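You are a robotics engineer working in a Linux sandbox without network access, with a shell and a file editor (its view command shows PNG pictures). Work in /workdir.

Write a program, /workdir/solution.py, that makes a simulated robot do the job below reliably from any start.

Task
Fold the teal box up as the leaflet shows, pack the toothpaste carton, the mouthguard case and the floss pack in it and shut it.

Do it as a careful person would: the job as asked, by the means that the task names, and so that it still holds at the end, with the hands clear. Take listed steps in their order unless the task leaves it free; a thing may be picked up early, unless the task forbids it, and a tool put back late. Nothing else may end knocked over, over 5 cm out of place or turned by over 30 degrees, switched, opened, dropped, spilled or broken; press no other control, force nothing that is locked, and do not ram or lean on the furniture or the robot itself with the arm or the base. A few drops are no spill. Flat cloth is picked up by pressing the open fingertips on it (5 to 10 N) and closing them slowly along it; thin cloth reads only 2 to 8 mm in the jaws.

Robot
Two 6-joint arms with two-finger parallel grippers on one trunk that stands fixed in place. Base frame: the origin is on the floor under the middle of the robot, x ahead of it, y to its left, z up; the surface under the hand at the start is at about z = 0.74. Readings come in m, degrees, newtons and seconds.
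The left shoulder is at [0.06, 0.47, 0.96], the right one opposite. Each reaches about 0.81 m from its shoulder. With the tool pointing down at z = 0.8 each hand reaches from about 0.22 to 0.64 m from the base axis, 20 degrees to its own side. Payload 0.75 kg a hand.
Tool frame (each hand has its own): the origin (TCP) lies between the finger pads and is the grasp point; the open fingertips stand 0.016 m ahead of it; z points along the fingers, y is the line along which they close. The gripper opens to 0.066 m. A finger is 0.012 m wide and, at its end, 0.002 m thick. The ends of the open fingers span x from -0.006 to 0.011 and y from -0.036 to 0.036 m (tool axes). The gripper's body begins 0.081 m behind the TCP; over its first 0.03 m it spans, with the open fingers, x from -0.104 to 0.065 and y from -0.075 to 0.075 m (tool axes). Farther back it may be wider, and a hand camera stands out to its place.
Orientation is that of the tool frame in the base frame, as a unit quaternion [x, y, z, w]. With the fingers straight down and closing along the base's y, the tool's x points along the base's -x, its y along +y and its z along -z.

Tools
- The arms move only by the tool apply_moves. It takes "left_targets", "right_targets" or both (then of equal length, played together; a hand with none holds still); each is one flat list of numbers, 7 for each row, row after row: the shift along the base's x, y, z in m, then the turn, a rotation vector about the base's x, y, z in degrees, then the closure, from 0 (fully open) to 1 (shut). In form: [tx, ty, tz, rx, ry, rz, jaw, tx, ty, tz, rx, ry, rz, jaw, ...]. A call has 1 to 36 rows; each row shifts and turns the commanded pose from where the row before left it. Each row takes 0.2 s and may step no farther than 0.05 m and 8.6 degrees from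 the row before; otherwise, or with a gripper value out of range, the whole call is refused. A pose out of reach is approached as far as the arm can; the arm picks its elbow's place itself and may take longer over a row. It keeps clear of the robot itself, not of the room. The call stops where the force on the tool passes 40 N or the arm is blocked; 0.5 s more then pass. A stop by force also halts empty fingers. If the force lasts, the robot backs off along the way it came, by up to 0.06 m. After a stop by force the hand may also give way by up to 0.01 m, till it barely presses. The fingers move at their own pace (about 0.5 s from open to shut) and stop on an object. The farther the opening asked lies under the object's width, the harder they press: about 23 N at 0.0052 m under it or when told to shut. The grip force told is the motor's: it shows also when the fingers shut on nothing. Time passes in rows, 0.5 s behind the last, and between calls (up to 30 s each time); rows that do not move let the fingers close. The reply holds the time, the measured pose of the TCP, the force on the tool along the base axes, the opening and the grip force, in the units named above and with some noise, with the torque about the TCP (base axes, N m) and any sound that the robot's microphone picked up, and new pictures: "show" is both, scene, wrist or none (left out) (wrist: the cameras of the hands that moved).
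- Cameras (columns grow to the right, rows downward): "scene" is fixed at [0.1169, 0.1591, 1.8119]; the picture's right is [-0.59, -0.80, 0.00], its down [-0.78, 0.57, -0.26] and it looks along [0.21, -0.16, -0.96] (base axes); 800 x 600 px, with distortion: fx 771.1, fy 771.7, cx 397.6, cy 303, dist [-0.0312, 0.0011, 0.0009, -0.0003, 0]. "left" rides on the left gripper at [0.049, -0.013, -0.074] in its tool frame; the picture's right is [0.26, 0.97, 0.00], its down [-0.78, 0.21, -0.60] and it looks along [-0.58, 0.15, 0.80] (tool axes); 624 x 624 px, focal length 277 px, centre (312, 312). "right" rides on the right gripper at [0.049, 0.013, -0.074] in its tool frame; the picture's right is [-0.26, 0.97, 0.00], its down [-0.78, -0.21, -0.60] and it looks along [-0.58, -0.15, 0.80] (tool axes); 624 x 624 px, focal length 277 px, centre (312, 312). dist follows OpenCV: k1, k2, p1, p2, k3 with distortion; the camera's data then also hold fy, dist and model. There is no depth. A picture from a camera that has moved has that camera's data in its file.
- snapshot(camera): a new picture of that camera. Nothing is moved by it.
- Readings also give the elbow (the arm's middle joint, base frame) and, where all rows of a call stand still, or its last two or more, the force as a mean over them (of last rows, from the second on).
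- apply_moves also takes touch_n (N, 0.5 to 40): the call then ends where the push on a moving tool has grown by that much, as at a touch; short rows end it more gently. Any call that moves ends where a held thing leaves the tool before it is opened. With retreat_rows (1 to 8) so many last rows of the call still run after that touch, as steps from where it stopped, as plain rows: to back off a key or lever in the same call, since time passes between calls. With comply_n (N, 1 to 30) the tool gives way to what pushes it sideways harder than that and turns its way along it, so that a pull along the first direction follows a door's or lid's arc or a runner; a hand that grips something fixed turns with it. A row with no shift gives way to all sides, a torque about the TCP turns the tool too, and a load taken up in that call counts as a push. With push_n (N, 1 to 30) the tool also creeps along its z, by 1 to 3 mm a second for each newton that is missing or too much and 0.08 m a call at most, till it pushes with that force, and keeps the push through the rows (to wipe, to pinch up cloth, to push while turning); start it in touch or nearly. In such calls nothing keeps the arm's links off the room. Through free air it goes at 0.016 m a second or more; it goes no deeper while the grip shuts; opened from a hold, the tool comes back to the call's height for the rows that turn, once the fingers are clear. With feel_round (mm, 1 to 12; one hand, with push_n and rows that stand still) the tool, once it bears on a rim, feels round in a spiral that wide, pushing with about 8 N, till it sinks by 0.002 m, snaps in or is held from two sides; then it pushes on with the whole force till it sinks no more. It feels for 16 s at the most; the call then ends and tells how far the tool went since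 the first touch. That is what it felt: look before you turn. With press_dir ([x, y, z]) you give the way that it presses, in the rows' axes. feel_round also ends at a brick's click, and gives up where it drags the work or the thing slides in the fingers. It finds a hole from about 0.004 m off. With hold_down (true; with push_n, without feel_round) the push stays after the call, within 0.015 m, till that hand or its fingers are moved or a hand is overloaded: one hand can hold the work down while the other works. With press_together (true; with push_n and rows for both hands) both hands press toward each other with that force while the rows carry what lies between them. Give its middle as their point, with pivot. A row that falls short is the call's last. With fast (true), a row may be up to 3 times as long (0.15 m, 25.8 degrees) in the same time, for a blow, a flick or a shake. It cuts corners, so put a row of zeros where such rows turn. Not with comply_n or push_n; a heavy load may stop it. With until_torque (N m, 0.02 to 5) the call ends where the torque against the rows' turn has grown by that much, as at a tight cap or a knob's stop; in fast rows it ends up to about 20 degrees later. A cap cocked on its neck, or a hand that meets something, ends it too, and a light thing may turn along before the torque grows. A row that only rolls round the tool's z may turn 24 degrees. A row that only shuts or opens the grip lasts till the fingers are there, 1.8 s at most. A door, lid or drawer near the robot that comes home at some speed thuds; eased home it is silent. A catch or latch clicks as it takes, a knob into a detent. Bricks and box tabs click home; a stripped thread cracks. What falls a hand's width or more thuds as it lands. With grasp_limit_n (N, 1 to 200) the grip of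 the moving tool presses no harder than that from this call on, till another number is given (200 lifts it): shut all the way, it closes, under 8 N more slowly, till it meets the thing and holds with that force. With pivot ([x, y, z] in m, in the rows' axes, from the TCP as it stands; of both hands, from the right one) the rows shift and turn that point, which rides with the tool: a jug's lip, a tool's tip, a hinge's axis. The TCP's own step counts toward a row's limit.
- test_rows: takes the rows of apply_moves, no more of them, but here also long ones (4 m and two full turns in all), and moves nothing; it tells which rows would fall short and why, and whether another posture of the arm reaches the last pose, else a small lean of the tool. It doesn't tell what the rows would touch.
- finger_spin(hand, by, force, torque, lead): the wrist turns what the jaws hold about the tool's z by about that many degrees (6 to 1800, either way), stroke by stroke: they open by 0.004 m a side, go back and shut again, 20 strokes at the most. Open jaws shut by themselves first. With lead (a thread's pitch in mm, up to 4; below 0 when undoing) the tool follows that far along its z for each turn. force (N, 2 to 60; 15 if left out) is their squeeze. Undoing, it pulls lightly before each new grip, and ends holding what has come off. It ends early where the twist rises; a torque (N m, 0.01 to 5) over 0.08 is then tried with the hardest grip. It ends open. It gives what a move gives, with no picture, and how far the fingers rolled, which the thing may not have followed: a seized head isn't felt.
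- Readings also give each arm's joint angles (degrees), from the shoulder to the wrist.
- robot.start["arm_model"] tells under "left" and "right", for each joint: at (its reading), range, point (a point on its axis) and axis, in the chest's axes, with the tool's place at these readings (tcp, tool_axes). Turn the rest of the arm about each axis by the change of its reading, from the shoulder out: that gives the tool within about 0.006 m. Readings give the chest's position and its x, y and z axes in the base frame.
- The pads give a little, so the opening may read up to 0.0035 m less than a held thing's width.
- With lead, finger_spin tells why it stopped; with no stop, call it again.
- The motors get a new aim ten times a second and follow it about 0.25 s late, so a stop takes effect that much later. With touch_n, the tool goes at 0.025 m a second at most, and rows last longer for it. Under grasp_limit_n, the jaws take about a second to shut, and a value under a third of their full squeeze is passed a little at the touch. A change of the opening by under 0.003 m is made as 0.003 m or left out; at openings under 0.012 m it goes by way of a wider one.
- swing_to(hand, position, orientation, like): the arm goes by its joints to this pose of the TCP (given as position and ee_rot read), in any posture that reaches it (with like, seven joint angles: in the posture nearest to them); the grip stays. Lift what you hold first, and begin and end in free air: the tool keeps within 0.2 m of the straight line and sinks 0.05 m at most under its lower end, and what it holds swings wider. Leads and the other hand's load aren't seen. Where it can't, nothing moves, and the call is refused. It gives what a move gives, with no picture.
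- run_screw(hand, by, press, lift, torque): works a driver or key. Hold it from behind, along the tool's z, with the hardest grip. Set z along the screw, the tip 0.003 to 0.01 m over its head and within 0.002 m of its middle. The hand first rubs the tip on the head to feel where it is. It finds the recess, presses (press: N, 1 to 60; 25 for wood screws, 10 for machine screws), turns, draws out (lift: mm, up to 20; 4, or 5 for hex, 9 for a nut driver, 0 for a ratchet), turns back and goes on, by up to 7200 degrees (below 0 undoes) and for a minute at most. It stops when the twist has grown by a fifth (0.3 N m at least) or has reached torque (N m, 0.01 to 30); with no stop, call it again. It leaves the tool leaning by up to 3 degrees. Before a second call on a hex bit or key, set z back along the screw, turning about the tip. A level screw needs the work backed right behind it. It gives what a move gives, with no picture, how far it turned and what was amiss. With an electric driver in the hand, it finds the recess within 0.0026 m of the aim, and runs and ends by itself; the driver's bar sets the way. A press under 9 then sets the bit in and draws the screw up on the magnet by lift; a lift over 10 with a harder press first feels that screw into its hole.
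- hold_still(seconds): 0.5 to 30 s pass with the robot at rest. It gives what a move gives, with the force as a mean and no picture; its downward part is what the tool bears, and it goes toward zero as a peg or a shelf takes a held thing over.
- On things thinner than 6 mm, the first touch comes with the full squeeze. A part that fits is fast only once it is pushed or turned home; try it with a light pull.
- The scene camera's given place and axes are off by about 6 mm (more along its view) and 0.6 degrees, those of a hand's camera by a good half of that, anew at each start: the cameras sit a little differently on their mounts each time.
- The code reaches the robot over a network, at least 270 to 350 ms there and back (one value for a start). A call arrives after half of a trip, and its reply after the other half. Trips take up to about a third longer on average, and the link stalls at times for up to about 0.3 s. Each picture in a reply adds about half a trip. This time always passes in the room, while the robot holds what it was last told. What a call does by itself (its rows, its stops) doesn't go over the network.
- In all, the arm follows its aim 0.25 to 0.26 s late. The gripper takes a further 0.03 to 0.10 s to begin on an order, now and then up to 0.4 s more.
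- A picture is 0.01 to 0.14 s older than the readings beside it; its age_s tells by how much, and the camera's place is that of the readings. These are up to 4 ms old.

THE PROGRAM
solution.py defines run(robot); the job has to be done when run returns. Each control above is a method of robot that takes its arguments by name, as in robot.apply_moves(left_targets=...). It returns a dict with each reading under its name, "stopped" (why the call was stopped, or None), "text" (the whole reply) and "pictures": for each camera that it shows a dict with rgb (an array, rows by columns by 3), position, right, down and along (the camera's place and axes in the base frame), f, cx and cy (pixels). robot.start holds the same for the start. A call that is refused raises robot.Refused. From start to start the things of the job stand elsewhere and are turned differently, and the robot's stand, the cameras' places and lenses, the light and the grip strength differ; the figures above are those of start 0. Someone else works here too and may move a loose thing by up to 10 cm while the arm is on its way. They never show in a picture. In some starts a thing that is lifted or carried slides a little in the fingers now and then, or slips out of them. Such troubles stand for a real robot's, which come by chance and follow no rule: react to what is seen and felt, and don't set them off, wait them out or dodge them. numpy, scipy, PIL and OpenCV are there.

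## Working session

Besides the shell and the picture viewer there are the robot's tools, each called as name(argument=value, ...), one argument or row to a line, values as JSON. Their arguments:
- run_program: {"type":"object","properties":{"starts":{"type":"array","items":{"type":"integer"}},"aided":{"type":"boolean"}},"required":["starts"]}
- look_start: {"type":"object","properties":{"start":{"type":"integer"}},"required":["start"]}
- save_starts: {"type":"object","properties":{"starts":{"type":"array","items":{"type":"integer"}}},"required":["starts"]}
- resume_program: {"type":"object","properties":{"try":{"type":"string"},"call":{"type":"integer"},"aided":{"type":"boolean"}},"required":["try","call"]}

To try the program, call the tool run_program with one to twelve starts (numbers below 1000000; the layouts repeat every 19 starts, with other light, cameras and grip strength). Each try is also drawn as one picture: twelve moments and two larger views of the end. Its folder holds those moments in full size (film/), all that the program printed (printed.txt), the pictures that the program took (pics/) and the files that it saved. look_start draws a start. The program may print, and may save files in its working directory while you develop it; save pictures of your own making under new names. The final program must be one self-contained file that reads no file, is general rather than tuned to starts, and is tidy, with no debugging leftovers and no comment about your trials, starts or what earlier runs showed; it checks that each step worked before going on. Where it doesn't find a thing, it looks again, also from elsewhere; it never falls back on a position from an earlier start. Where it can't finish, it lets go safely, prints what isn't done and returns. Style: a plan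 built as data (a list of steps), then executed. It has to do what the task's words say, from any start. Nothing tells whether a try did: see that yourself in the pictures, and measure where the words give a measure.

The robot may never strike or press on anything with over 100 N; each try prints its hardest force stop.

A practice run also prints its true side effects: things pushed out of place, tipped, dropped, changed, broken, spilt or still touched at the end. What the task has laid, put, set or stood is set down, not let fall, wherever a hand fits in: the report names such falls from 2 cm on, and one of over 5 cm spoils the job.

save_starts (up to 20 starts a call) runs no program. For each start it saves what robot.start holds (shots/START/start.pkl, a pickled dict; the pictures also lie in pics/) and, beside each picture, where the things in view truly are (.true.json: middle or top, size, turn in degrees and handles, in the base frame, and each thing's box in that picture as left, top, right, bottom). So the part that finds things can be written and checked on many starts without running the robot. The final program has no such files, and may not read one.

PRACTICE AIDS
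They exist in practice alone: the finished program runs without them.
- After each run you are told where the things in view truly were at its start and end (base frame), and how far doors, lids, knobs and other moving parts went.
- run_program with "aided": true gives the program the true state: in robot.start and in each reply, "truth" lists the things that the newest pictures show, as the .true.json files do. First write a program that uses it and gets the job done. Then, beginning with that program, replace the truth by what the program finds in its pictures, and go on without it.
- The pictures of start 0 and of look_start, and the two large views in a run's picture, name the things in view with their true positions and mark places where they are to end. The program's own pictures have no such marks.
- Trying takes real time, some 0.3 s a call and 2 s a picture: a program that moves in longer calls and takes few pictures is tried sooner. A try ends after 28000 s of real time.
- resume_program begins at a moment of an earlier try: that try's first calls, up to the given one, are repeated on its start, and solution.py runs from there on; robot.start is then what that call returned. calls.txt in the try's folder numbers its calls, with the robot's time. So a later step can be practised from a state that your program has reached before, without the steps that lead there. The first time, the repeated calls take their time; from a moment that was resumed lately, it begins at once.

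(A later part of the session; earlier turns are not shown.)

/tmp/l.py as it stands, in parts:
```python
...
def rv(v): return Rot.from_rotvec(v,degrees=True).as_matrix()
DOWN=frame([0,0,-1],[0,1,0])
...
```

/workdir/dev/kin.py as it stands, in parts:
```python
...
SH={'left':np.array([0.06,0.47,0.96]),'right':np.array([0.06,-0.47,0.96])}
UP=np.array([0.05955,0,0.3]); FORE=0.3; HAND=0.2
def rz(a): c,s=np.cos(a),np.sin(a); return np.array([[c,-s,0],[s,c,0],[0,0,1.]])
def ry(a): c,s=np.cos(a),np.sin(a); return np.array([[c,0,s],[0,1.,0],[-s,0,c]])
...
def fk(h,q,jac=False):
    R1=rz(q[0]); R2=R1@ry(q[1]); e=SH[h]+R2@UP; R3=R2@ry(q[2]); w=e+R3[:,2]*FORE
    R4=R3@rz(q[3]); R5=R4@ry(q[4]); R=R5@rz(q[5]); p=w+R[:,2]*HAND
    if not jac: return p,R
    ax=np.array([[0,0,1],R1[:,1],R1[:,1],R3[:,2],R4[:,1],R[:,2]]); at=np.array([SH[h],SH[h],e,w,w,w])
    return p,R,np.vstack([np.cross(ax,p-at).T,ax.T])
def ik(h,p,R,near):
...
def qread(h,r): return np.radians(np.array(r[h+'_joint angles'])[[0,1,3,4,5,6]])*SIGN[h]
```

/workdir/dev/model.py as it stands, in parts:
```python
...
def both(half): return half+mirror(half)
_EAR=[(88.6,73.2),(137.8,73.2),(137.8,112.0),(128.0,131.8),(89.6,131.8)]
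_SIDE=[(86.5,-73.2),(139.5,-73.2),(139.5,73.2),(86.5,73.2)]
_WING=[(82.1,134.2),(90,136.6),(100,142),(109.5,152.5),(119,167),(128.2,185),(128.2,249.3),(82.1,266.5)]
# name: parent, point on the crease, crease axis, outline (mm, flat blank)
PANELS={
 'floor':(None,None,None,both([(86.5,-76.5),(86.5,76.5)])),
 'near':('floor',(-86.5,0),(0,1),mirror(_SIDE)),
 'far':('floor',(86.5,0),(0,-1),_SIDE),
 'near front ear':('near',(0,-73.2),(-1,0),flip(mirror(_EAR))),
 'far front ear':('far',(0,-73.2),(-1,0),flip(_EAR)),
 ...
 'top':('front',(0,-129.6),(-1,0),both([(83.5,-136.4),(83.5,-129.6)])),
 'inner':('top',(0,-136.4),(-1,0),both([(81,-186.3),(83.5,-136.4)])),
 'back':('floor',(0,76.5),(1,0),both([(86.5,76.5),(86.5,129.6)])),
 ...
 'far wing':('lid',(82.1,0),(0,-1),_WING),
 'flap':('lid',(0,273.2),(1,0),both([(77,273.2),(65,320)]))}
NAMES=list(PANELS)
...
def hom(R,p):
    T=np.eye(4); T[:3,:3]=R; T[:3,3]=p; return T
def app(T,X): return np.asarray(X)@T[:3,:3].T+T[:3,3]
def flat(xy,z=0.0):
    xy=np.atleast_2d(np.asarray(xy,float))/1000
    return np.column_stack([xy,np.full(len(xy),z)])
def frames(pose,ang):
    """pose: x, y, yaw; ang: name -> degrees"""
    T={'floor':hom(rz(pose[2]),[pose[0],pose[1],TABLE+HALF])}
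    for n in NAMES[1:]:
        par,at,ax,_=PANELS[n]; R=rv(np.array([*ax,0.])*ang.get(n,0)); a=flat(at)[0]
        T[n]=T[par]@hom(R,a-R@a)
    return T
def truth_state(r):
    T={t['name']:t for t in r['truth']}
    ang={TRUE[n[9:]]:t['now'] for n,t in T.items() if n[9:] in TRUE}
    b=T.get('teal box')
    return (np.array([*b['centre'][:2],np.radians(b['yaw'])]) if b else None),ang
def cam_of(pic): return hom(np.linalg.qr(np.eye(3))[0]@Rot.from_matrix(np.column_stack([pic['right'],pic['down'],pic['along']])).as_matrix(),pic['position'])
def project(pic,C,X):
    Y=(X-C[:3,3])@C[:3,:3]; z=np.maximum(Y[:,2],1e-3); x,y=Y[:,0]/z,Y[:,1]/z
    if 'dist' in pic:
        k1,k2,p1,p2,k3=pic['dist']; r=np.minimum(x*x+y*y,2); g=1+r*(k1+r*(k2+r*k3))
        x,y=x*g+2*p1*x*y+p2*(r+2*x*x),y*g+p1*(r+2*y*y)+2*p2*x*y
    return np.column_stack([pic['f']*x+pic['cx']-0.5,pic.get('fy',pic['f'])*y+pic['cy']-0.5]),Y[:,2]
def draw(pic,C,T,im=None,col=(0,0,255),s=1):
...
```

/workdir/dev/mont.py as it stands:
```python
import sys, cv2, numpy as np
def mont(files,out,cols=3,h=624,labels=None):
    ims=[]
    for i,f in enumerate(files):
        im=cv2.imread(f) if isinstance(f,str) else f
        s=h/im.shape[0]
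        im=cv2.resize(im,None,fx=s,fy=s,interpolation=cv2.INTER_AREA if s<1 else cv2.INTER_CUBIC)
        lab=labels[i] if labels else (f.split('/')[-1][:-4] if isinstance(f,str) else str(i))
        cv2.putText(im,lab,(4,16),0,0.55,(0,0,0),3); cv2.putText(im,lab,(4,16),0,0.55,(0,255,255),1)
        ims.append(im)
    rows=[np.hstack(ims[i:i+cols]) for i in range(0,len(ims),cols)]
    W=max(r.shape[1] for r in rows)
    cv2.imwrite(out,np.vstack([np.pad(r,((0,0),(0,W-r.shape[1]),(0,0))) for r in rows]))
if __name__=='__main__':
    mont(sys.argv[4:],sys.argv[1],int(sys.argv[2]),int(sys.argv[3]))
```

```bash
cd /workdir/dev; cat > fit0.py <<'EOF'
from scipy.ndimage import map_coordinates
def _edges():
    out=[]
    for n in NAMES:
        P=np.array(PANELS[n][3],float)
        if np.cross(np.r_[P[1]-P[0],0],np.r_[P[2]-P[1],0])[2]<0: P=P[::-1]
        for a,b in zip(P,np.roll(P,-1,0)):
            L=np.linalg.norm(b-a); k=int(max(1,L//3.5)); t=(b-a)/L
            for s in (np.arange(k)+0.5)/k: out.append((NAMES.index(n),*(a+(b-a)*s),t[1],-t[0]))
    E=np.array(out)
    keep=np.ones(len(E),bool)
    for n in NAMES:
        P=np.array(PANELS[n][3],np.float32)
        for i,e in enumerate(E):
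            if any(cv2.pointPolygonTest(P,(e[1]+d*e[3],e[2]+d*e[4]),False)>=0 for d in(0.5,2,4)): keep[i]=False
    keep&=~((E[:,2]<-186)&(np.abs(np.abs(E[:,1])-47)<18))
    return E[keep]
EDG=_edges()
def features(pic):
    if '_f' not in pic:
        im=cv2.GaussianBlur(pic['rgb'].astype(np.float32),(0,0),0.7); R,G,B=im[...,0],im[...,1],im[...,2]
        lin=(G+B)/2-R
        teal=((np.minimum(G,B)-R)/(G+R+20)>0.13)&(B<1.25*G)&(G<1.5*B)
        dark=cv2.morphologyEx(((im.max(2)<62)&~teal).astype(np.uint8),cv2.MORPH_OPEN,np.ones((7,7),np.uint8))
        pic['_f']=lin,teal.astype(np.float32),cv2.dilate(dark,np.ones((5,5),np.uint8)).astype(np.float32)
    return pic['_f']
def match(pic,C,X,N,rng):
    lin,teal,dark=features(pic)
    u,z=project(pic,C,X); t=project(pic,C,X+np.cross([0,0,1],N)*1e-3)[0]-u
    n=np.column_stack([t[:,1],-t[:,0]]); n/=np.linalg.norm(n,axis=1)[:,None]+1e-9
    n*=np.sign(np.sum(n*(project(pic,C,X+N*1e-3)[0]-u),1))[:,None]
    s=np.arange(-rng-3,rng+3.01,0.5); U=u[:,None]+n[:,None]*s[None,:,None]
    get=lambda im,c=0: map_coordinates(im,[U[...,1],U[...,0]],order=1,cval=c)
    f,tl,dk=get(lin),get(teal),get(dark,1)
    g=f[:,4:-8]-f[:,8:-4]
    g=np.where((tl[:,:-12]>0.9)&(tl[:,12:]<0.1)&(dk[:,6:-6]<0.1),g,0)
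    s=s[6:-6]; k=np.argmax(g*np.exp(-0.5*(s/rng)**2),1); i=np.arange(len(k)); kk=np.clip(k,1,len(s)-2)
    a,b,c=g[i,kk-1],g[i,kk],g[i,kk+1]
    d=s[k]+0.5*np.clip((a-c)/(2*(a-2*b+c)-1e-6),-0.5,0.5)
    ok=(g[i,k]>8)&(z>0.02)
    return ok,u+n*d[:,None],n
def move_cam(C,x): return hom(Rot.from_rotvec(x[3:]).as_matrix()@C[:3,:3],C[:3,3]+x[:3])
def fit_flat(pic,C0,pose):
    T=frames(pose,{})['floor']; X=app(T,flat(EDG[:,1:3],HALF)); N=flat(EDG[:,3:5]*1000)@T[:3,:3].T
    lin,teal,dark=features(pic)
    Xi,Xo=X-N*0.008,X+N*0.008
    sm=cv2.GaussianBlur((2*teal-1)*(1-dark),(0,0),2)
    best=None
    for a in np.radians(np.arange(-8,8.1,2)):
      for b in np.radians(np.arange(-8,8.1,2)):
        for c in np.radians(np.arange(-6,6.1,3)):
            x=np.r_[0,0,0,C0[:3,:3]@[a,b,c]]; C=move_cam(C0,x)
            ui,uo=project(pic,C,Xi[::3])[0],project(pic,C,Xo[::3])[0]
            sc=map_coordinates(sm,ui.T[::-1],order=0).sum()-map_coordinates(sm,uo.T[::-1],order=0).sum()
            if best is None or sc>best[0]: best=sc,x
    x=best[1]
    sig=np.r_[[0.015]*3,[0.1]*3]
    for rng in(16,12,8,5,3,3):
        ok,u,n=match(pic,move_cam(C0,x),X,N,rng)
        res=lambda x: np.sum((project(pic,move_cam(C0,x),X[ok])[0]-u[ok])*n[ok],1)
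        for it in range(3):
            r=res(x); J=np.column_stack([(res(x+1e-5*e)-r)/1e-5 for e in np.eye(6)])
            w=1/(1+(r/(rng/5))**2)
            H=J.T@(J*w[:,None])+np.diag(sig**-2)
            x=x-np.linalg.solve(H,J.T@(w*r)+x/sig**2)
    return move_cam(C0,x),x,int(ok.sum()),np.median(np.abs(r)) if ok.any() else 9,np.sqrt(np.diag(np.linalg.inv(H)))
EOF
cat base0.py kin.py model.py fit0.py > lib0.py
cat > cal1.py <<'EOF'
import sys
from lib0 import *
from mont import mont
out=[]; ims=[]
for run in sys.argv[1:]:
    L=pickle.load(open(f'../runs/{run}/log.pkl','rb'))
    pose=truth_state(L[0][1])[0]
    for i,(tag,r,cmd) in enumerate(L):
        if not r.get('pictures'): continue
        p2=truth_state(r)[0]
        if p2 is not None and np.abs(p2-pose).max()>0.0015: print('moved',i,p2); pose=p2
        for h,pic in r['pictures'].items():
            if h=='scene': continue
            C0=cam_of(pic); C,x,n,e,sd=fit_flat(pic,C0,pose)
            print(run,i,h,n,round(e,2),(x[:3]*1000).round(1),np.degrees(x[3:]).round(1),'sd',(sd[:3].max()*1000).round(1),np.degrees(sd[3:].max()).round(2))
            out.append(dict(run=run,i=i,h=h,C0=C0,C=C,n=n,e=e,sd=sd,r={k:v for k,v in r.items() if k!='pictures'},cmd=cmd[h],pose=pose))
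            if i%5==3: ims.append(draw(pic,C,frames(pose,{})))
pickle.dump(out,open('cal_'+sys.argv[1]+'.pkl','wb'))
mont(ims[:12],'../v/a.png',4,468)
EOF
time python3 cal1.py 004_start17 004_start21 | tr -s ' ' | head -60
```

```text
004_start17 0 right 0 9 [0. 0. 0.] [0. 0. 0.] sd 15.0 5.73
004_start17 0 left 215 0.23 [ 5.2 -4.2 -3.5] [-0.6 0.9 -0.1] sd 1.5 0.24
004_start17 1 right 62 0.07 [-3.7 4.2 7.6] [-0.2 0.2 -1.5] sd 7.1 0.86
004_start17 1 left 181 0.25 [-12.8 0.2 -5.1] [-1.3 -3.3 -0.8] sd 6.3 0.9
004_start17 2 left 164 0.2 [-1.8 -0. -1. ] [-1.7 -0.4 1.4] sd 0.6 0.12
004_start17 3 left 63 0.06 [ 2.8 5.5 -0.8] [-1.8 0.7 0.4] sd 3.8 0.68
004_start17 4 left 199 0.18 [ 0.8 -5.8 -1. ] [-1.2 1.3 0.8] sd 0.6 0.17
004_start17 5 left 120 0.1 [-2.7 4.2 -3.4] [-1.9 -0.4 0.6] sd 2.0 0.43
004_start17 6 left 92 0.2 [ 4.5 -0.9 -0.8] [-1.2 0.4 0.1] sd 1.3 0.3
004_start17 7 left 187 0.23 [ 2.8 -0.7 -3.9] [-1.3 1.1 1. ] sd 0.6 0.13
004_start17 8 left 162 0.22 [ 8.2 -12.9 8. ] [1. 2.1 1.2] sd 0.9 0.17
004_start17 9 left 106 0.22 [ 5.9 -0.2 1. ] [-0.7 0.4 0.4] sd 1.0 0.23
004_start17 10 left 126 0.1 [4.6 8.2 0.7] [-1.3 1.2 0.4] sd 0.9 0.22
004_start17 11 left 159 0.22 [5.3 4.4 0.3] [-1.8 0.9 0.9] sd 0.8 0.19
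004_start17 12 left 106 0.11 [ 2. 2.7 -2.6] [-1.2 0.9 0.8] sd 0.9 0.14
004_start17 13 left 155 0.18 [ 3.2 5.3 -1.5] [-1.3 0.3 -0. ] sd 0.7 0.17
004_start17 14 left 152 0.22 [ 1.5 -1.1 -5.2] [-1.7 0.9 0.8] sd 0.5 0.11
004_start17 15 left 138 0.19 [ 1.7 -0.7 -5.6] [-1. 0.3 0.3] sd 1.1 0.34
004_start17 16 left 136 0.16 [ 1.7 -0.4 -2.3] [-1.2 0.3 -0.1] sd 1.2 0.23
004_start17 17 left 188 0.12 [ 1.8 8.1 -0.9] [-1.7 0.3 0.2] sd 1.0 0.22
004_start17 18 left 186 0.35 [2.4 2.4 1.4] [-2.3 0.9 0.6] sd 1.6 0.28
004_start17 19 left 116 0.43 [0.2 1.4 0.8] [-0.3 -0.8 0.2] sd 1.4 0.27
004_start17 20 left 169 0.19 [ 0.9 -3.2 -2.7] [ 0.1 -1. 1.8] sd 0.8 0.16
004_start17 21 left 156 0.25 [ 3.7 0.8 -2. ] [ 0. -0.6 1. ] sd 0.8 0.21
004_start17 22 left 137 0.1 [ 1.9 8. -0.2] [-1.3 -0.3 1.2] sd 1.8 0.36
004_start17 23 left 182 0.24 [ 1.6 -0.7 0.5] [-1.7 1.6 0.1] sd 1.2 0.22
004_start17 24 left 194 0.25 [-1.4 -0.4 -1.8] [-0.9 -0.5 0.5] sd 0.8 0.18
004_start17 25 left 132 0.21 [-1.1 -0. 0.4] [-1.4 -0.1 0.5] sd 0.7 0.13
004_start17 26 left 64 0.16 [2. 7.8 0.4] [-1. 0.6 0.2] sd 1.1 0.27
004_start17 27 left 199 0.29 [ 0.3 -5.4 0.1] [-0.6 -1.2 1. ] sd 0.6 0.16
004_start17 29 right 151 0.15 [1.4 2.8 6. ] [-0.8 0.7 -1.3] sd 1.4 0.29
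004_start17 30 right 150 0.15 [4.5 4.1 3.2] [-0.1 1.4 -1.4] sd 0.9 0.21
004_start17 31 right 188 0.24 [ 3.4 -3.6 2.9] [ 0.8 0.7 -1.2] sd 0.9 0.2
004_start17 32 right 155 0.12 [-3.3 7. 3.4] [-0.5 0. -2.2] sd 1.3 0.3
004_start17 33 right 129 0.44 [ 1.2 -2.6 8.5] [-0.4 0.9 -0.5] sd 0.7 0.17
004_start17 34 right 155 0.21 [3.3 5.6 0.3] [ 0.4 1.4 -0.7] sd 0.8 0.14
004_start17 35 right 114 0.11 [2. 1.3 4.5] [ 0.4 0.1 -1.3] sd 0.8 0.2
004_start17 36 right 179 0.26 [-0.2 -1.8 4.7] [ 1. 0.4 -1.4] sd 0.9 0.23
004_start17 37 right 110 0.09 [1.8 6.9 1.7] [-0.4 0.4 -0.9] sd 1.2 0.27
004_start17 38 right 212 0.33 [ 4.9 -2.3 4.1] [ 0.4 1.4 -1.4] sd 0.7 0.13
004_start17 39 right 178 0.25 [4.9 1.2 1.5] [ 0.4 1.2 -0.8] sd 0.5 0.11
004_start17 40 right 121 0.15 [0.9 3. 6.1] [ 1.2 1. -1.7] sd 1.3 0.28
004_start17 41 right 103 0.12 [1.8 6.1 1.4] [-0.7 0. -0.7] sd 0.8 0.2
004_start17 42 right 107 0.09 [5. 5.5 1. ] [-0. 0.8 -1.1] sd 1.4 0.28
004_start17 43 right 107 0.13 [ 0.4 -1.8 5.7] [ 0.9 0.6 -1.3] sd 0.9 0.22
004_start17 44 right 102 0.09 [1.3 7.6 2.7] [-0.1 0.2 -2.2] sd 1.2 0.25
004_start17 45 right 69 0.1 [4.5 1.2 0.3] [-0.3 0.8 -0.9] sd 0.6 0.13
004_start17 46 right 167 0.33 [5. 7.4 5.6] [ 0.1 2.1 -2.2] sd 0.7 0.17
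004_start17 47 right 165 0.23 [3.3 2.1 2.9] [ 0.5 1.1 -1.3] sd 1.2 0.17
004_start17 48 right 218 0.21 [-5.7 5.6 1. ] [ 0.7 0.5 -2.5] sd 0.4 0.11
004_start17 49 right 210 0.25 [-3.1 3.7 4.4] [-0.3 0.4 -1.6] sd 0.4 0.12
004_start17 50 right 124 0.15 [-3.6 6. 2.6] [-0.4 -0.3 -1.1] sd 0.9 0.16
004_start17 51 right 124 0.11 [1.6 2.5 1.2] [-0. 0.6 -0.4] sd 0.6 0.18
004_start17 52 right 212 0.16 [0. 5.9 5.2] [-0. 1.3 -1.3] sd 0.3 0.09
004_start17 53 right 140 0.22 [2.6 7.5 4.2] [ 0.4 1. -2. ] sd 0.8 0.18
004_start17 54 right 125 0.27 [ -9.2 -18.7 -0.6] [ 5.3 -1.7 1.7] sd 1.5 0.35
004_start21 0 right 105 0.1 [-5.8 -0.7 -0.2] [-1. -1.7 1.5] sd 3.9 0.54
004_start21 0 left 272 0.42 [ 0.3 -7.9 -2.4] [0.1 0. 2.5] sd 1.1 0.17
004_start21 1 right 0 9 [0. 0. 0.] [0. 0. 0.] sd 15.0 5.73
004_start21 1 left 205 0.31 [-12.5 -3.7 -1.7] [-0.4 -2.3 2. ] sd 7.3 1.05
real	0m7.263s
user	0m7.010s
sys	0m0.417s
```

View /workdir/v/a.png

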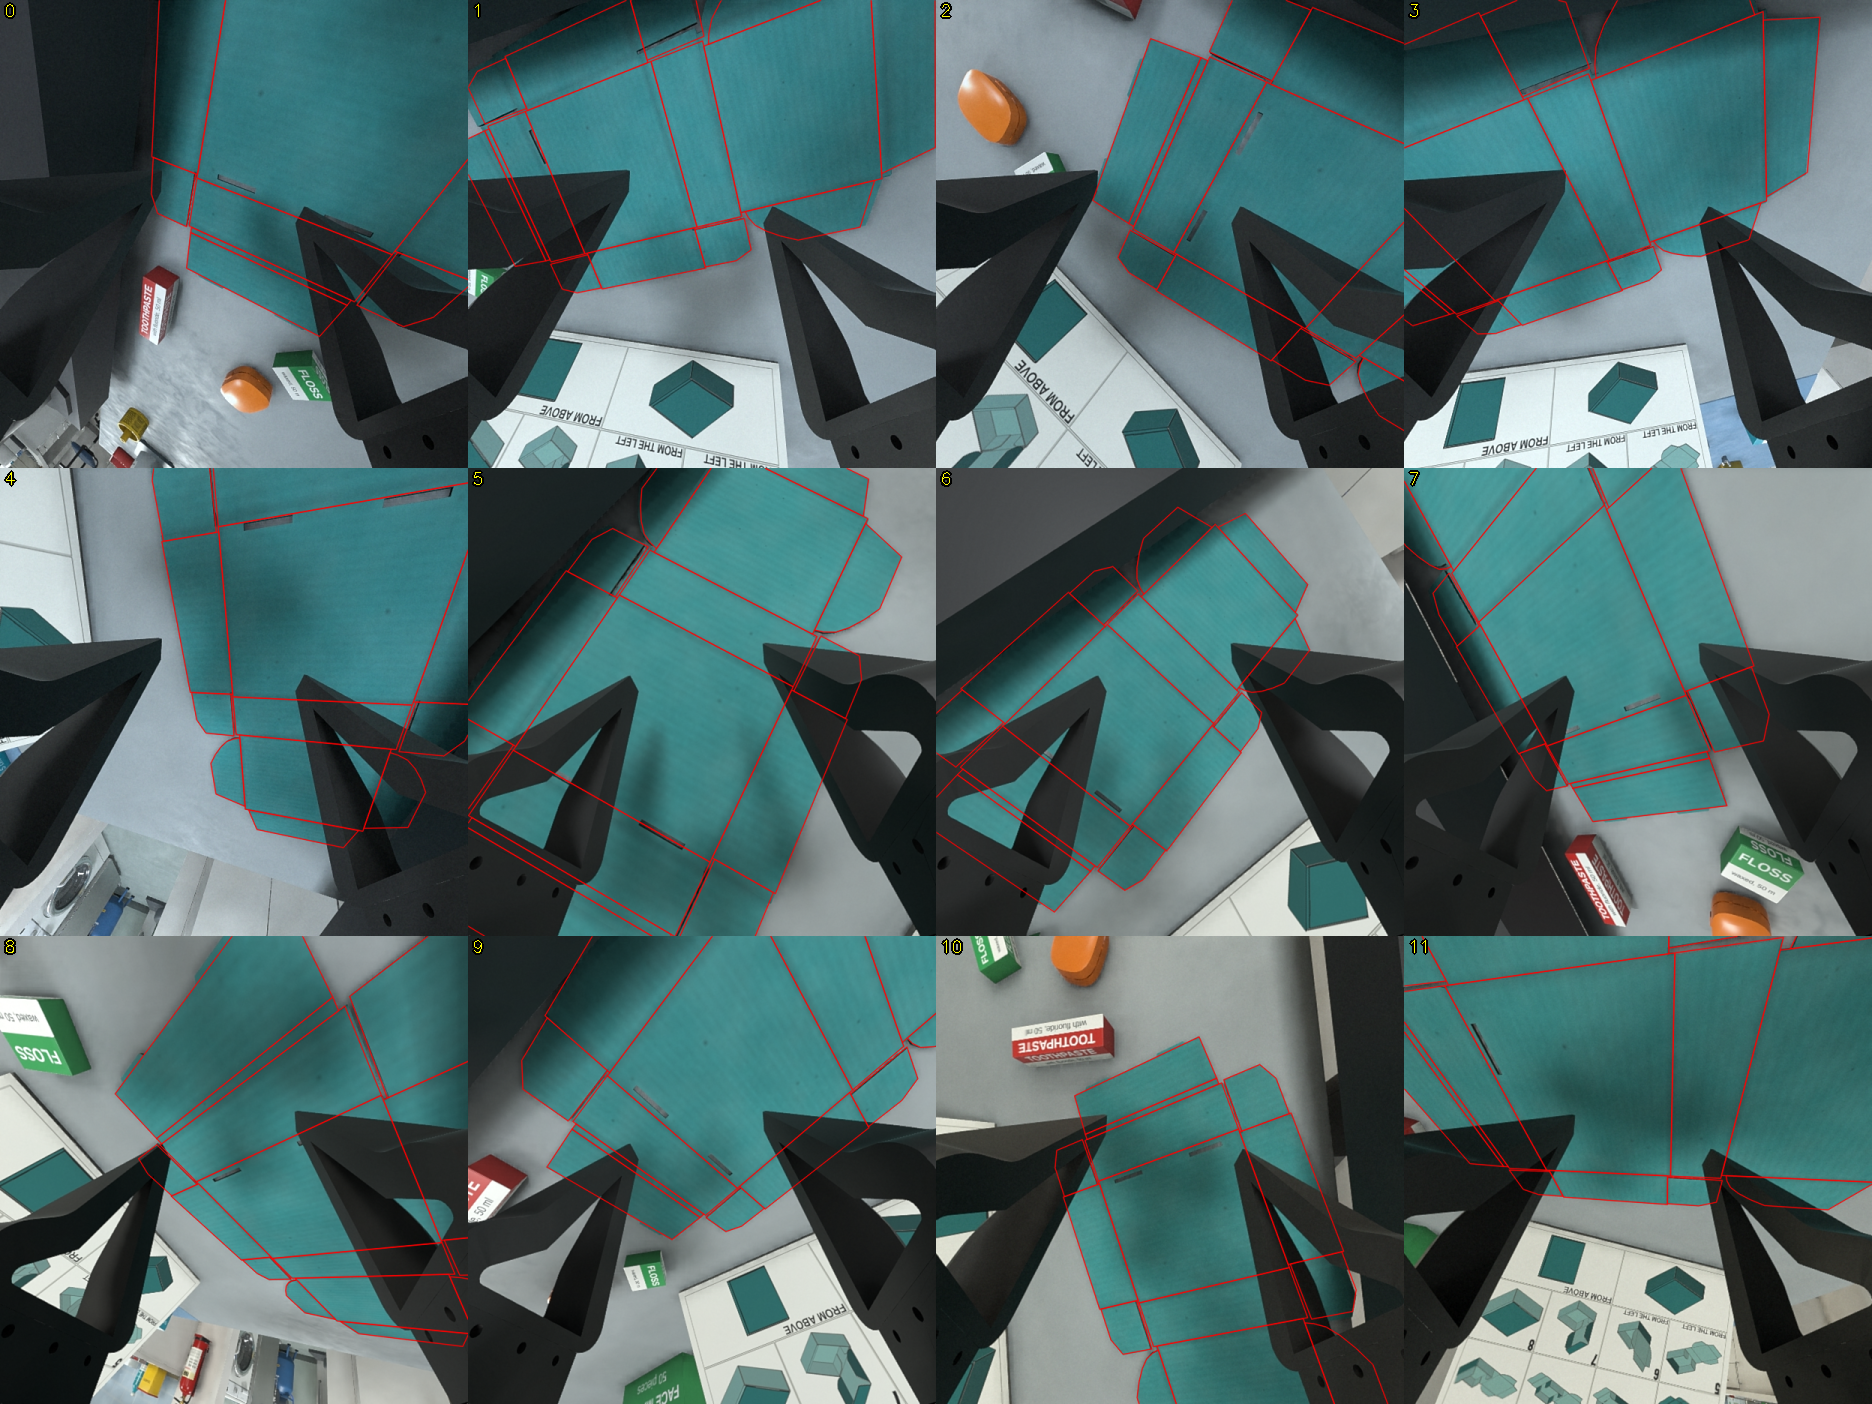

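```bash
cd /workdir/dev; sed -i 's/np.sqrt(np.diag(np.linalg.inv(H)))$/np.linalg.inv(H)/' fit0.py; cat base0.py kin.py model.py fit0.py > lib0.py
sed -i 's/C,x,n,e,sd=fit_flat(pic,C0,pose)/C,x,n,e,cov=fit_flat(pic,C0,pose); sd=np.sqrt(np.diag(cov))/; s/sd=sd,/sd=sd,cov=cov,x=x,/' cal1.py; python3 cal1.py 004_start17 004_start21 003_start1 | grep moved
cat > cal2.py <<'EOF'
from lib0 import *
D=pickle.load(open('cal_004_start17.pkl','rb'))
def skew(v): return np.array([[0,-v[2],v[1]],[v[2],0,-v[0]],[-v[1],v[0],0]])
def gtau(h,q):
    p,R,J=fk(h,q,True); R1=rz(q[0]); e=SH[h]+R1@ry(q[1])@UP; w=p-R[:,2]*HAND
    ax=J[3:].T; at=[SH[h],SH[h],e,w,w,w]
    ms=[(0.8,SH[h]+0.7*(e-SH[h]),1),(0.75,(e+w)/2,2),(0.85,w+0.09*R[:,2]-0.015*R[:,0],5)]
    return np.array([sum(ax[j]@np.cross(c-at[j],[0,0,-9.81*m]) for m,c,k in ms if j<=k) for j in range(6)])
for run in('004_start17','004_start21'):
  for h in('left','right'):
    S=[d for d in D if d['run']==run and d['h']==h and d['sd'][:3].max()<0.002 and d['e']<0.5 and np.abs(d['x'][:3]).max()<0.016]
    for feats in(['off'],['off','g'],['off','g','dir'],['off','g','sg'],['off','g','q'],['off','g','sg','dir','q']):
        A=[];y=[];W=[];nm=[]
        for d in S:
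            q=qread(h,d['r']); p,R,J=fk(h,q,True); C=d['C0']; qc=ik(h,*d['cmd'],q)
            Jc=J.copy(); Jc[:3]-=skew(C[:3,3]-p)@J[3:]
            g=gtau(h,q)
            F={'off':np.ones(6),'g':g/np.array([1,5,3,.5,.5,.1]),'sg':np.tanh(g/0.1),'dir':np.tanh((qc-q-[0,0,-0.015,0,0.005,0])/0.004),'q':q-[0,0.6,1.3,0,1,0]}
            cols=[Jc*F[f] for f in feats]
            M=np.zeros((6,6)); M[:3,:3]=C[:3,:3]*0.1; M[3:,3:]=C[:3,:3]*0.2
            B=np.zeros((6,3)); B[0,0]=B[1,1]=0.02; B[:,2]=np.r_[np.cross([0,0,1],C[:3,3]-[*d['pose'][:2],0.74]),0,0,1]*0.2
            Lw=np.linalg.cholesky(np.linalg.inv(d['cov']+np.diag([0.0005**2]*3+[0.001**2]*3))).T
            A.append(np.hstack(cols+[M,B])); y.append(d['x']); W.append(Lw)
        A=np.array(A);y=np.array(y);W=np.array(W); w=np.ones(len(A))
        for it in range(8):
            Aw=(W@A*w[:,None,None]).reshape(-1,A.shape[2]); yw=((W@y[...,None])[...,0]*w[:,None]).ravel()
            th=np.linalg.solve(Aw.T@Aw+np.eye(A.shape[2])/0.02**2,Aw.T@yw)
            r=y-A@th; m=np.linalg.norm((W@r[...,None])[...,0],axis=1); w=1/np.sqrt(1+(m/6)**2)
        print(run,h,len(S),feats,'chi',np.median(m).round(1),'res mm',(np.median(np.abs(r[:,:3]),0)*1480).round(1),'deg',np.degrees(np.median(np.abs(r[:,3:]),0)*1.48).round(2))
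        if len(feats)in(2,5):
            for i,f in enumerate(feats): print('     ',f,np.degrees(th[6*i:6*i+6]).round(2))
            print('      mount',(th[-9:-6]*100).round(1),np.degrees(th[-6:-3]*0.2).round(2))
EOF
python3 cal2.py | tr -s ' '
```

```text
moved 37 [0.323  0.134  0.2094]
moved 73 [ 0.344   0.134  -0.0349]
004_start17 left 26 ['off'] chi 10.0 res mm [2.8 4.1 2.6] deg [0.51 0.75 0.63]
004_start17 left 26 ['off', 'g'] chi 9.3 res mm [2.7 3.8 2.4] deg [0.47 0.57 0.52]
 off [ 0.35 -0.58 0.01 -1.4 -0.99 0.25]
 g [ 0. 0.15 0.54 0.57 0.36 -0.07]
 mount [-0.8 0.3 3.2] [-0.13 0.23 0.2 ]
004_start17 left 26 ['off', 'g', 'dir'] chi 7.2 res mm [2.5 3.7 2.1] deg [0.33 0.77 0.29]
004_start17 left 26 ['off', 'g', 'sg'] chi 8.7 res mm [2.7 4. 2.2] deg [0.49 0.53 0.5 ]
004_start17 left 26 ['off', 'g', 'q'] chi 7.8 res mm [2.1 2.6 2.1] deg [0.46 0.76 0.35]
004_start17 left 26 ['off', 'g', 'sg', 'dir', 'q'] chi 6.7 res mm [2. 2.3 1.9] deg [0.35 0.76 0.34]
 off [-0.82 0.12 1.15 -1.48 -1.76 0.36]
 g [ 0. -0.3 -1.07 -0.38 0.63 1. ]
 sg [ 0. 0.12 1.15 0.39 -0.05 -1. ]
 dir [-0.3 0.03 -0.12 -0.23 -0.15 -0.17]
 q [-1.31 -0.53 -1.16 0.15 -0.06 -0.08]
 mount [-1.2 2.6 -0.1] [0.12 0.37 0.3 ]
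004_start17 right 25 ['off'] chi 8.8 res mm [2.2 3. 1.2] deg [0.36 0.45 0.38]
004_start17 right 25 ['off', 'g'] chi 7.4 res mm [2.1 2.9 1.5] deg [0.31 0.25 0.23]
 off [ 0.04 0.53 -0.38 0.8 0.6 1.37]
 g [ 0. -0.21 -0.49 1.03 0.2 0.4 ]
 mount [ 2.7 -0.7 0.2] [-0.11 -0.14 -0.08]
004_start17 right 25 ['off', 'g', 'dir'] chi 6.8 res mm [2.1 2.9 1.7] deg [0.29 0.29 0.24]
004_start17 right 25 ['off', 'g', 'sg'] chi 7.5 res mm [2.2 3. 1.6] deg [0.34 0.24 0.25]
004_start17 right 25 ['off', 'g', 'q'] chi 6.3 res mm [1.9 2.7 1.3] deg [0.42 0.23 0.27]
004_start17 right 25 ['off', 'g', 'sg', 'dir', 'q'] chi 6.2 res mm [2. 2.6 1.3] deg [0.45 0.28 0.18]
 off [ 0.84 0.36 -0.76 0.69 0.44 1.71]
 g [ 0. -0.12 0.38 0.4 -0.38 0.64]
 sg [ 0. 0.36 -0.76 -0.07 0.13 -0.54]
 dir [-0.02 -0.03 -0. -0.2 -0.21 -0.39]
 q [-0.8 -0.4 -0.1 -0.5 -0.25 -0.35]
 mount [ 2.4 -0.1 -2.3] [ 0.23 -0.1 -0.03]
004_start21 left 27 ['off'] chi 5.1 res mm [1.4 3.3 0.9] deg [0.43 0.27 0.24]
004_start21 left 27 ['off', 'g'] chi 4.9 res mm [1.5 3.2 0.8] deg [0.34 0.25 0.24]
 off [ 0.14 0.78 -0.47 -0.1 -0.42 -3.04]
 g [ 0. -0.3 0.47 -0.18 -0.33 -0.01]
 mount [-2.4 -0.3 -2.3] [ 0.22 0.01 -0.11]
004_start21 left 27 ['off', 'g', 'dir'] chi 4.5 res mm [1.6 3. 0.9] deg [0.35 0.23 0.15]
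004_start21 left 27 ['off', 'g', 'sg'] chi 4.4 res mm [1.4 3.2 0.8] deg [0.36 0.28 0.24]
004_start21 left 27 ['off', 'g', 'q'] chi 4.3 res mm [1.8 2.7 0.7] deg [0.34 0.3 0.19]
004_start21 left 27 ['off', 'g', 'sg', 'dir', 'q'] chi 4.0 res mm [1.8 2.5 0.9] deg [0.41 0.26 0.16]
 off [-0.2 0.2 0.01 -0.16 -0.62 -3.18]
 g [ 0. 0.02 0.1 -0.43 -0.65 -1.11]
 sg [0. 0.2 0.01 0.04 0.13 0.95]
 dir [-0.07 -0.06 -0.06 -0.01 -0.09 -0.14]
 q [-0.39 -0.74 -0.38 -0.12 -0.17 -0.17]
 mount [-2.3 0.2 -3.3] [ 0.25 0.04 -0.1 ]
004_start21 right 24 ['off'] chi 3.3 res mm [1.6 1. 1. ] deg [0.13 0.28 0.28]
004_start21 right 24 ['off', 'g'] chi 3.5 res mm [1.5 1.1 0.8] deg [0.11 0.26 0.25]
 off [ 0.51 0.3 -0.14 -1.19 -0.34 -1.9 ]
 g [ 0. -0.07 -0.2 0.22 0.1 0.46]
 mount [-4.9 0.4 0.7] [-0.43 -0.17 -0.15]
004_start21 right 24 ['off', 'g', 'dir'] chi 3.5 res mm [1.4 1. 0.9] deg [0.13 0.25 0.26]
004_start21 right 24 ['off', 'g', 'sg'] chi 3.5 res mm [1.6 1.2 0.8] deg [0.12 0.26 0.24]
004_start21 right 24 ['off', 'g', 'q'] chi 3.5 res mm [1.5 1. 0.7] deg [0.12 0.24 0.27]
004_start21 right 24 ['off', 'g', 'sg', 'dir', 'q'] chi 3.6 res mm [1.5 1. 0.6] deg [0.12 0.22 0.26]
 off [ 0.88 -0.16 -0.37 -1.17 -0.33 -1.82]
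 g [ 0. 0.46 0.08 0.37 0.39 -0.87]
 sg [ 0. -0.16 -0.37 -0.03 -0.06 1.42]
 dir [-0.04 -0.03 -0.04 -0.03 -0.03 -0.09]
 q [-0.34 0.02 0.6 0.13 0.43 -0.11]
 mount [-4.9 1. -0.2] [-0.46 -0.16 -0.14]
```

```bash
cd /workdir/dev; cat > cal3.py <<'EOF'
from lib0 import *
D=pickle.load(open('cal_004_start17.pkl','rb'))
Ls={r:pickle.load(open(f'../runs/{r}/log.pkl','rb')) for r in('004_start17','004_start21')}
# group the outline samples by edge, folded over the symmetry axis
keys=[];kid=[]
for e in EDG:
    n=NAMES[int(e[0])].replace('near','').replace('far','').strip() or 'side'
    k=(n,round(e[3]*np.sign(e[1]) if abs(e[3])>1e-6 else 0,2),round(e[4],2))
    if k not in keys: keys.append(k)
    kid.append(keys.index(k))
kid=np.array(kid); nk=len(keys); NP=nk+5
H=np.zeros((NP,NP)); g=np.zeros(NP); 
for d in D:
    if d['run'] not in Ls or d['sd'][:3].max()>0.0015 or d['e']>0.5: continue
    pic=Ls[d['run']][d['i']][1]['pictures'][d['h']]
    T=frames(d['pose'],{})['floor']; X=app(T,flat(EDG[:,1:3],HALF)); N=flat(EDG[:,3:5]*1000)@T[:3,:3].T
    C=d['C']; ok,u,n=match(pic,C,X,N,3)
    res=lambda x,X=X: np.sum((project(pic,move_cam(C,x),X[ok])[0]-u[ok])*n[ok],1)
    x=np.zeros(6); r=res(x); J=np.column_stack([(res(x+1e-5*e)-r)/1e-5 for e in np.eye(6)])
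    B=np.zeros((len(r),NP)); B[np.arange(len(r)),kid[ok]]=(res(x,X+N*1e-4)-r)/0.1
    v=(u[ok]-311.5); rr=np.sum(v**2,1)/276.6**2; rad=np.sum(v*n[ok],1)
    B[:,nk]=rad*0.01; B[:,nk+1]=rad*rr*0.01; B[:,nk+2]=n[ok,0]; B[:,nk+3]=n[ok,1]; B[:,nk+4]=1
    w=1/(1+(r/0.7)**2)
    A=J.T@(J*w[:,None]); AB=J.T@(B*w[:,None])
    H+=B.T@(B*w[:,None])-AB.T@np.linalg.solve(A,AB); g+=B.T@(w*r)-AB.T@np.linalg.solve(A,J.T@(w*r))
th=-np.linalg.solve(H+np.eye(NP)*2,g); sd=np.sqrt(np.diag(np.linalg.inv(H+np.eye(NP)*2)))*0.3
for k,t,s in zip(keys+['f%','k1%','cx','cy','bias'],th,sd): print(k,round(t,2),round(s,2))
EOF
python3 cal3.py | sed 's/np.float64//g'
```

```text
('side', 0, (1.0)) 0.69 0.08
('side', (1.0), (-0.0)) -0.05 0.04
('side', 0, (-1.0)) 0.59 0.08
('front ear', (1.0), (-0.0)) -0.24 0.04
('front ear', (0.9), (-0.44)) 0.07 0.07
('front ear', 0, (-1.0)) 0.87 0.08
('front ear', (-1.0), (-0.02)) -0.05 0.04
('back ear', 0, (1.0)) 0.91 0.07
('back ear', (0.9), (0.44)) 0.13 0.05
('back ear', (1.0), (-0.0)) -0.23 0.04
('back ear', (-1.0), (0.02)) -0.01 0.05
('front', 0, (-1.0)) 0.49 0.09
('top', (1.0), (-0.0)) 0.11 0.04
('inner', (1.0), (-0.05)) 0.02 0.03
('inner', 0, (-1.0)) 0.7 0.1
('back', 0, (1.0)) 0.4 0.07
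('lid', (1.0), (-0.0)) 0.36 0.04
('lid', 0, (1.0)) -0.15 0.1
('wing', (0.35), (0.94)) -0.36 0.09
('wing', (1.0), (-0.0)) -0.9 0.04
('wing', (0.89), (-0.46)) -0.87 0.04
('wing', (0.84), (-0.55)) -0.74 0.04
('wing', (0.74), (-0.67)) -0.8 0.05
('wing', (0.48), (-0.88)) -0.56 0.06
('wing', (0.29), (-0.96)) -0.64 0.07
('flap', (0.97), (0.25)) 0.15 0.05
('flap', 0, (1.0)) -1.38 0.11
f% 0.31 0.04
k1% -0.1 0.01
cx -0.03 0.05
cy 0.37 0.07
bias -0.23 0.03
```

```bash
cd /workdir/dev; python3 - <<'EOF'
import re
s=open('model.py').read()
s=s.replace("_EAR=[(88.6,73.2),(137.8,73.2),(137.8,112.0),(128.0,131.8),(89.6,131.8)]","_EAR=[(88.6,73.3),(137.6,73.3),(137.6,112.4),(127.8,132.4),(89.6,132.4)]")
s=s.replace("_SIDE=[(86.5,-73.2),(139.5,-73.2),(139.5,73.2),(86.5,73.2)]","_SIDE=[(86.5,-73.3),(139.5,-73.3),(139.5,73.3),(86.5,73.3)]")
s=s.replace("_WING=[(82.1,134.2),(90,136.6),(100,142),(109.5,152.5),(119,167),(128.2,185),(128.2,249.3),(82.1,266.5)]","_WING=[(82.2,134.7),(89.8,137.1),(99.6,142.5),(108.9,153),(118.3,167.4),(127.4,185.2),(127.4,249.2),(82.2,266.1)]")
s=s.replace("(81,-186.3)","(81,-186.7)").replace("(65,320)","(65.3,318.6)").replace("82.1","82.2").replace("73.2)","73.3)").replace("(82.2,273.3)","(82.2,273.1)").replace("273.3","273.1")
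open('model.py','w').write(s)
EOF
grep -n "273" model.py; cat base0.py kin.py model.py fit0.py > lib0.py
cat > cal4.py <<'EOF'
from lib0 import *
exec(open('cal2.py').read().split('for run in')[0].split("'rb'))")[1])
for run in('004_start17','004_start21'):
  L=pickle.load(open(f'../runs/{run}/log.pkl','rb'))
  for h in('left','right'):
    E=[];G=[];Dq=[]
    for (t0,r0,c0),(t,r,c) in zip(L,L[1:]):
        if np.allclose(c0[h][0],c[h][0]): continue
        q=qread(h,r); qc=ik(h,*c[h],q)
        # direction at the end of the move
        w=Rot.from_matrix(c[h][1]@c0[h][1].T).as_rotvec(); n=max(np.linalg.norm(c[h][0]-c0[h][0])/0.04,np.degrees(np.linalg.norm(w))/8)
        qb=ik(h,c[h][0]-(c[h][0]-c0[h][0])/n,Rot.from_rotvec(-w/n).as_matrix()@c[h][1],qc)
        E.append(np.degrees(q-qc)); G.append(gtau(h,q)); Dq.append(np.degrees(qc-qb))
    E,G,Dq=map(np.array,(E,G,Dq))
    for j in range(6):
        A=np.column_stack([np.ones(len(E)),G[:,j],np.tanh(Dq[:,j]/0.5),Dq[:,j],E[:,1]*(j in(2,4))])
        th=np.linalg.lstsq(A,E[:,j],rcond=1e-6)[0]
        print(run,h,j,th.round(3),'res',np.std(E[:,j]-A@th).round(2),'of',np.std(E[:,j]).round(2),'g',G[:,j].mean().round(1),G[:,j].std().round(1))
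EOF
python3 cal4.py
```

```text
20: 'lid':('back',(0,129.6),(1,0),both([(82.2,129.6),(82.2,273.1)])),
23: 'flap':('lid',(0,273.1),(1,0),both([(77,273.1),(65.3,318.6)]))}
004_start17 left 0 [-0.013  0.    -0.183 -0.003  0.   ] res 0.43 of 0.47 g 0.0 0.0
004_start17 left 1 [-0.701  0.094 -1.06   0.012  0.   ] res 0.55 of 1.0 g 7.2 1.7
004_start17 left 2 [ 2.813 -0.809 -0.578  0.011 -0.368] res 0.67 of 1.02 g 3.2 0.3
004_start17 left 3 [ 0.053  1.91  -1.062  0.183  0.   ] res 1.43 of 1.57 g 0.1 0.2
004_start17 left 4 [ 0.448  1.236 -0.047 -0.001  0.334] res 0.85 of 0.95 g -0.0 0.2
004_start17 left 5 [-0.032 15.815 -1.127  0.168  0.   ] res 1.28 of 1.53 g -0.0 0.0
004_start17 right 0 [ 0.107 -0.    -0.206  0.03   0.   ] res 0.26 of 0.29 g 0.0 0.0
004_start17 right 1 [-1.565  0.276 -1.416  0.015  0.   ] res 0.57 of 1.34 g 7.8 1.8
004_start17 right 2 [ 0.378  0.063  0.601  0.007 -1.057] res 0.69 of 1.23 g 3.3 0.3
004_start17 right 3 [-1.423  0.397 -1.102  0.093  0.   ] res 1.18 of 1.38 g -0.2 0.1
004_start17 right 4 [-0.02   1.957 -0.235  0.072  0.515] res 0.87 of 1.11 g 0.0 0.2
004_start17 right 5 [ 1.383  3.092  0.393 -0.052  0.   ] res 1.33 of 1.35 g 0.0 0.0
004_start21 left 0 [ 0.253 -0.    -0.121 -0.01   0.   ] res 0.36 of 0.39 g 0.0 0.0
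004_start21 left 1 [-0.578  0.056 -0.998 -0.094  0.   ] res 0.59 of 1.31 g 6.5 1.6
004_start21 left 2 [ 1.249 -0.232  0.304 -0.087 -0.759] res 0.69 of 1.31 g 3.0 0.4
004_start21 left 3 [-0.417  1.3   -0.205  0.003  0.   ] res 0.97 of 1.02 g 0.1 0.1
004_start21 left 4 [ 0.211 -2.408 -0.442  0.072  0.551] res 0.75 of 1.1 g -0.0 0.2
004_start21 left 5 [ 0.42   6.042 -0.102  0.035  0.   ] res 0.98 of 1.01 g -0.0 0.0
004_start21 right 0 [ 0.138  0.    -0.262  0.066  0.   ] res 0.26 of 0.3 g 0.0 0.0
004_start21 right 1 [-0.416  0.125 -0.89  -0.026  0.   ] res 0.49 of 0.93 g 8.1 1.7
004_start21 right 2 [ 1.021 -0.171 -0.293  0.04  -0.542] res 0.73 of 0.95 g 3.4 0.2
004_start21 right 3 [-0.958 -2.176  0.48  -0.231  0.   ] res 1.53 of 1.69 g -0.1 0.2
004_start21 right 4 [-0.001  0.644 -0.319  0.059  0.182] res 0.78 of 0.83 g 0.1 0.1
004_start21 right 5 [ 0.909  0.202 -0.501  0.046  0.   ] res 1.53 of 1.55 g 0.0 0.0
```

```bash
cd /workdir/dev; cat > cal4.py <<'EOF'
from lib0 import *
from scipy.optimize import least_squares
exec(open('cal2.py').read().split('for run in')[0].split("'rb'))")[1])
for run in('004_start17','004_start21'):
  L=pickle.load(open(f'../runs/{run}/log.pkl','rb'))
  for h in('left','right'):
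    S=[]
    for (t0,r0,c0),(t,r,c) in zip(L,L[1:]):
        if np.allclose(c0[h][0],c[h][0]): continue
        q=qread(h,r); qc=ik(h,*c[h],q)
        w=Rot.from_matrix(c[h][1]@c0[h][1].T).as_rotvec(); n=max(np.linalg.norm(c[h][0]-c0[h][0])/0.04,np.degrees(np.linalg.norm(w))/8)
        qb=ik(h,c[h][0]-(c[h][0]-c0[h][0])/n,Rot.from_rotvec(-w/n).as_matrix()@c[h][1],qc)
        S.append((q,c[h],gtau(h,q),np.degrees(qc-qb)))
    def f(x):
        out=[]
        for q,(p,R),g,dq in S:
            qc=ik(h,p+x[:3]/1000,R@rv(x[3:6]),q)
            out.append(np.degrees(q-qc)+x[6:12]*np.tanh(dq/0.3)+x[12:18]*dq-x[18:24]*g-x[24:30])
        return np.r_[np.ravel(out),x[18:24]*0.3,x[24:30]*1,x[:3]*0.01]
    s=least_squares(f,np.zeros(30),loss='soft_l1',f_scale=0.2); x=s.x
    r=f(x)[:-15].reshape(-1,6)
    print(run,h,'off',x[:6].round(2),'start rot',Rot.from_matrix(L[0][2][h][1].T@DOWN).as_rotvec(degrees=True).round(2),'\n play',x[6:12].round(2),'lag',x[12:18].round(2),'\n g',x[18:24].round(2),'bias',x[24:].round(2),'\n res',r.std(0).round(2),(np.median(abs(r),0)*1.48).round(2))
    if h=='right' and run.endswith('21'): print(np.hstack([r,[s[3] for s in S]]).round(1))
EOF
python3 cal4.py
```

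```text
004_start17 left off [-0.66  0.04 11.29  1.15 -0.8   0.1 ] start rot [ 0.69 -0.46 -0.11] 
 play [0.17 0.96 0.36 0.18 0.22 0.06] lag [0.04 0.09 0.06 0.05 0.04 0.04] 
 g [ 0.    0.2  -0.03  0.49  0.19  0.29] bias [ 0.04  0.07  0.06  0.    0.09 -0.  ] 
 res [0.17 0.5  0.22 0.14 0.22 0.24] [0.15 0.15 0.23 0.15 0.16 0.21]
004_start17 right off [ 0.5  -0.32  7.03 -0.19 -1.17 -0.15] start rot [-0.23 -0.46  0.11] 
 play [ 0.15  1.23  0.34  0.1   0.13 -0.08] lag [0.02 0.05 0.05 0.08 0.06 0.06] 
 g [-0.    0.19  0.08  0.03 -0.01 -0.04] bias [-0.1  -0.13  0.08 -0.03 -0.03  0.  ] 
 res [0.16 0.22 0.34 0.25 0.27 0.29] [0.11 0.19 0.23 0.21 0.29 0.34]
004_start21 left off [-1.19  1.93  9.42  1.21 -0.61  0.15] start rot [ 0.69 -0.34 -0.11] 
 play [0.05 1.11 0.47 0.12 0.12 0.15] lag [0.08 0.05 0.04 0.06 0.05 0.04] 
 g [-0.    0.17 -0.    0.54  0.41  0.18] bias [-0.02  0.34  0.05  0.06  0.03 -0.  ] 
 res [0.17 0.24 0.25 0.19 0.21 0.3 ] [0.11 0.26 0.2  0.14 0.19 0.29]
004_start21 right off [-0.21  1.26  6.83 -0.74 -0.68 -0.11] start rot [-0.57 -0.46  0.  ] 
 play [ 0.22  0.85  0.25 -0.03  0.32  0.2 ] lag [-0.01  0.1   0.07  0.09  0.02  0.02] 
 g [ 0.    0.17  0.08  0.22 -0.2   0.35] bias [-0.08 -0.05  0.   -0.03  0.12  0.  ] 
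 res [0.1  0.46 0.34 0.24 0.26 0.3 ] [0.12 0.2  0.22 0.21 0.17 0.21]
[[ -0.1  -0.2   0.1   0.   -0.2  -0.6  -8.6  -2.8   2.2   0.1   0.5  -8.6]
 [ -0.1   0.    0.   -0.1   0.3   0.2   2.    5.5  -6.5  -0.4  -1.8  10. ]
 [ -0.    0.    0.1   0.2  -0.3  -0.3   0.9  -0.8   1.2   1.9  -0.6  -8.9]
 [  0.   -0.1   0.3   0.   -0.1  -0.   -1.7   2.8  -3.2   0.8   3.   -9.4]
 [  0.1  -0.    0.   -0.2  -0.    0.2   0.5   5.4 -11.9  -2.1   9.    8.8]
 [ -0.   -1.3   0.4   0.   -0.2   0.   -1.1  -0.2   1.    6.4   2.6   1.5]
 [ -0.1   0.1   0.1   0.4  -0.1  -0.1   0.1  -3.    7.1  12.   -4.6 -19.7]
 [  0.1   0.1  -0.3  -0.1   0.    0.4  -0.5   4.1  -8.1  -2.9   6.4  -5.4]
 [ -0.2  -0.4   0.1   0.1  -0.1   0.2   0.6  -1.2   3.9   2.4  -5.2   5.4]
 [  0.1  -0.2   0.6   0.2  -0.6  -0.2   2.4   0.9  -2.3  -4.2  -1.9  13.5]
 [ -0.    0.4  -0.1   0.    0.1   0.    1.3  -0.8   0.8  -4.5   0.2  -3.2]
 [  0.   -0.1   0.1   0.1  -0.1   0.2  -6.    2.7  -2.8   8.1   8.4 -12.9]
 [ -0.2   0.6   0.3   0.2  -0.1  -0.2   2.3   0.9  -2.8  -8.2   3.9  15.3]
 [  0.1   0.   -0.5  -0.7   0.5   0.7  -2.5   0.8   0.9   6.    0.2   0.1]
 [  0.1   0.2  -0.6  -0.3   0.3  -0.    1.5   2.3  -4.4  -2.7   3.4  -5.6]
 [ -0.    0.5  -0.1   0.4   0.1  -0.4   0.9  -1.    2.5  -1.5  -3.9  -5.7]
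 [ -0.1  -0.1   0.1  -0.1   0.    0.   -1.5  -5.5   7.2   0.7   2.    5.3]
 [ -0.1  -0.1   0.    0.    0.1   0.1  -1.9   1.3  -0.2   8.1  -0.5  -2. ]
 [ -0.1   1.6  -0.4   0.3   0.2  -0.7   1.5   0.3  -0.5  -5.9  -0.3  13.7]
 [ -0.1   0.1  -0.3   0.1   0.5   0.   -1.1   2.   -3.5  -2.8   4.3   8. ]
 [  0.   -0.3   0.1  -0.1  -0.    0.    0.2   1.8  -3.9  -0.1   3.7  -6.8]
 [ -0.    0.   -0.3  -0.2   0.1  -0.1  -0.9   0.1   2.7   1.    4.2   2.6]
 [  0.1  -0.   -0.1  -0.1  -0.2   0.1   1.8   3.3  -6.1  -7.3  -1.   11.7]
 [  0.1   0.3  -0.2  -0.2   0.   -0.   -1.7  -3.2   5.3   8.2  -1.3  -1.6]
 [  0.   -0.   -0.   -0.4   0.5   0.4   0.8   1.2  -1.2  -2.8  -0.9  -4.7]
 [  0.1  -0.1   0.1  -0.3  -0.    0.1   0.7  -1.    1.3  -3.2   1.5  -4.6]
 [  0.1  -0.4   0.7   0.1  -0.5   0.   -0.    3.4  -6.4  -2.1   4.   -6.9]
 [  0.1  -0.   -0.9   0.1   0.1  -0.5  -7.1  -2.5  -1.1  -0.1   3.5   0.9]]
```

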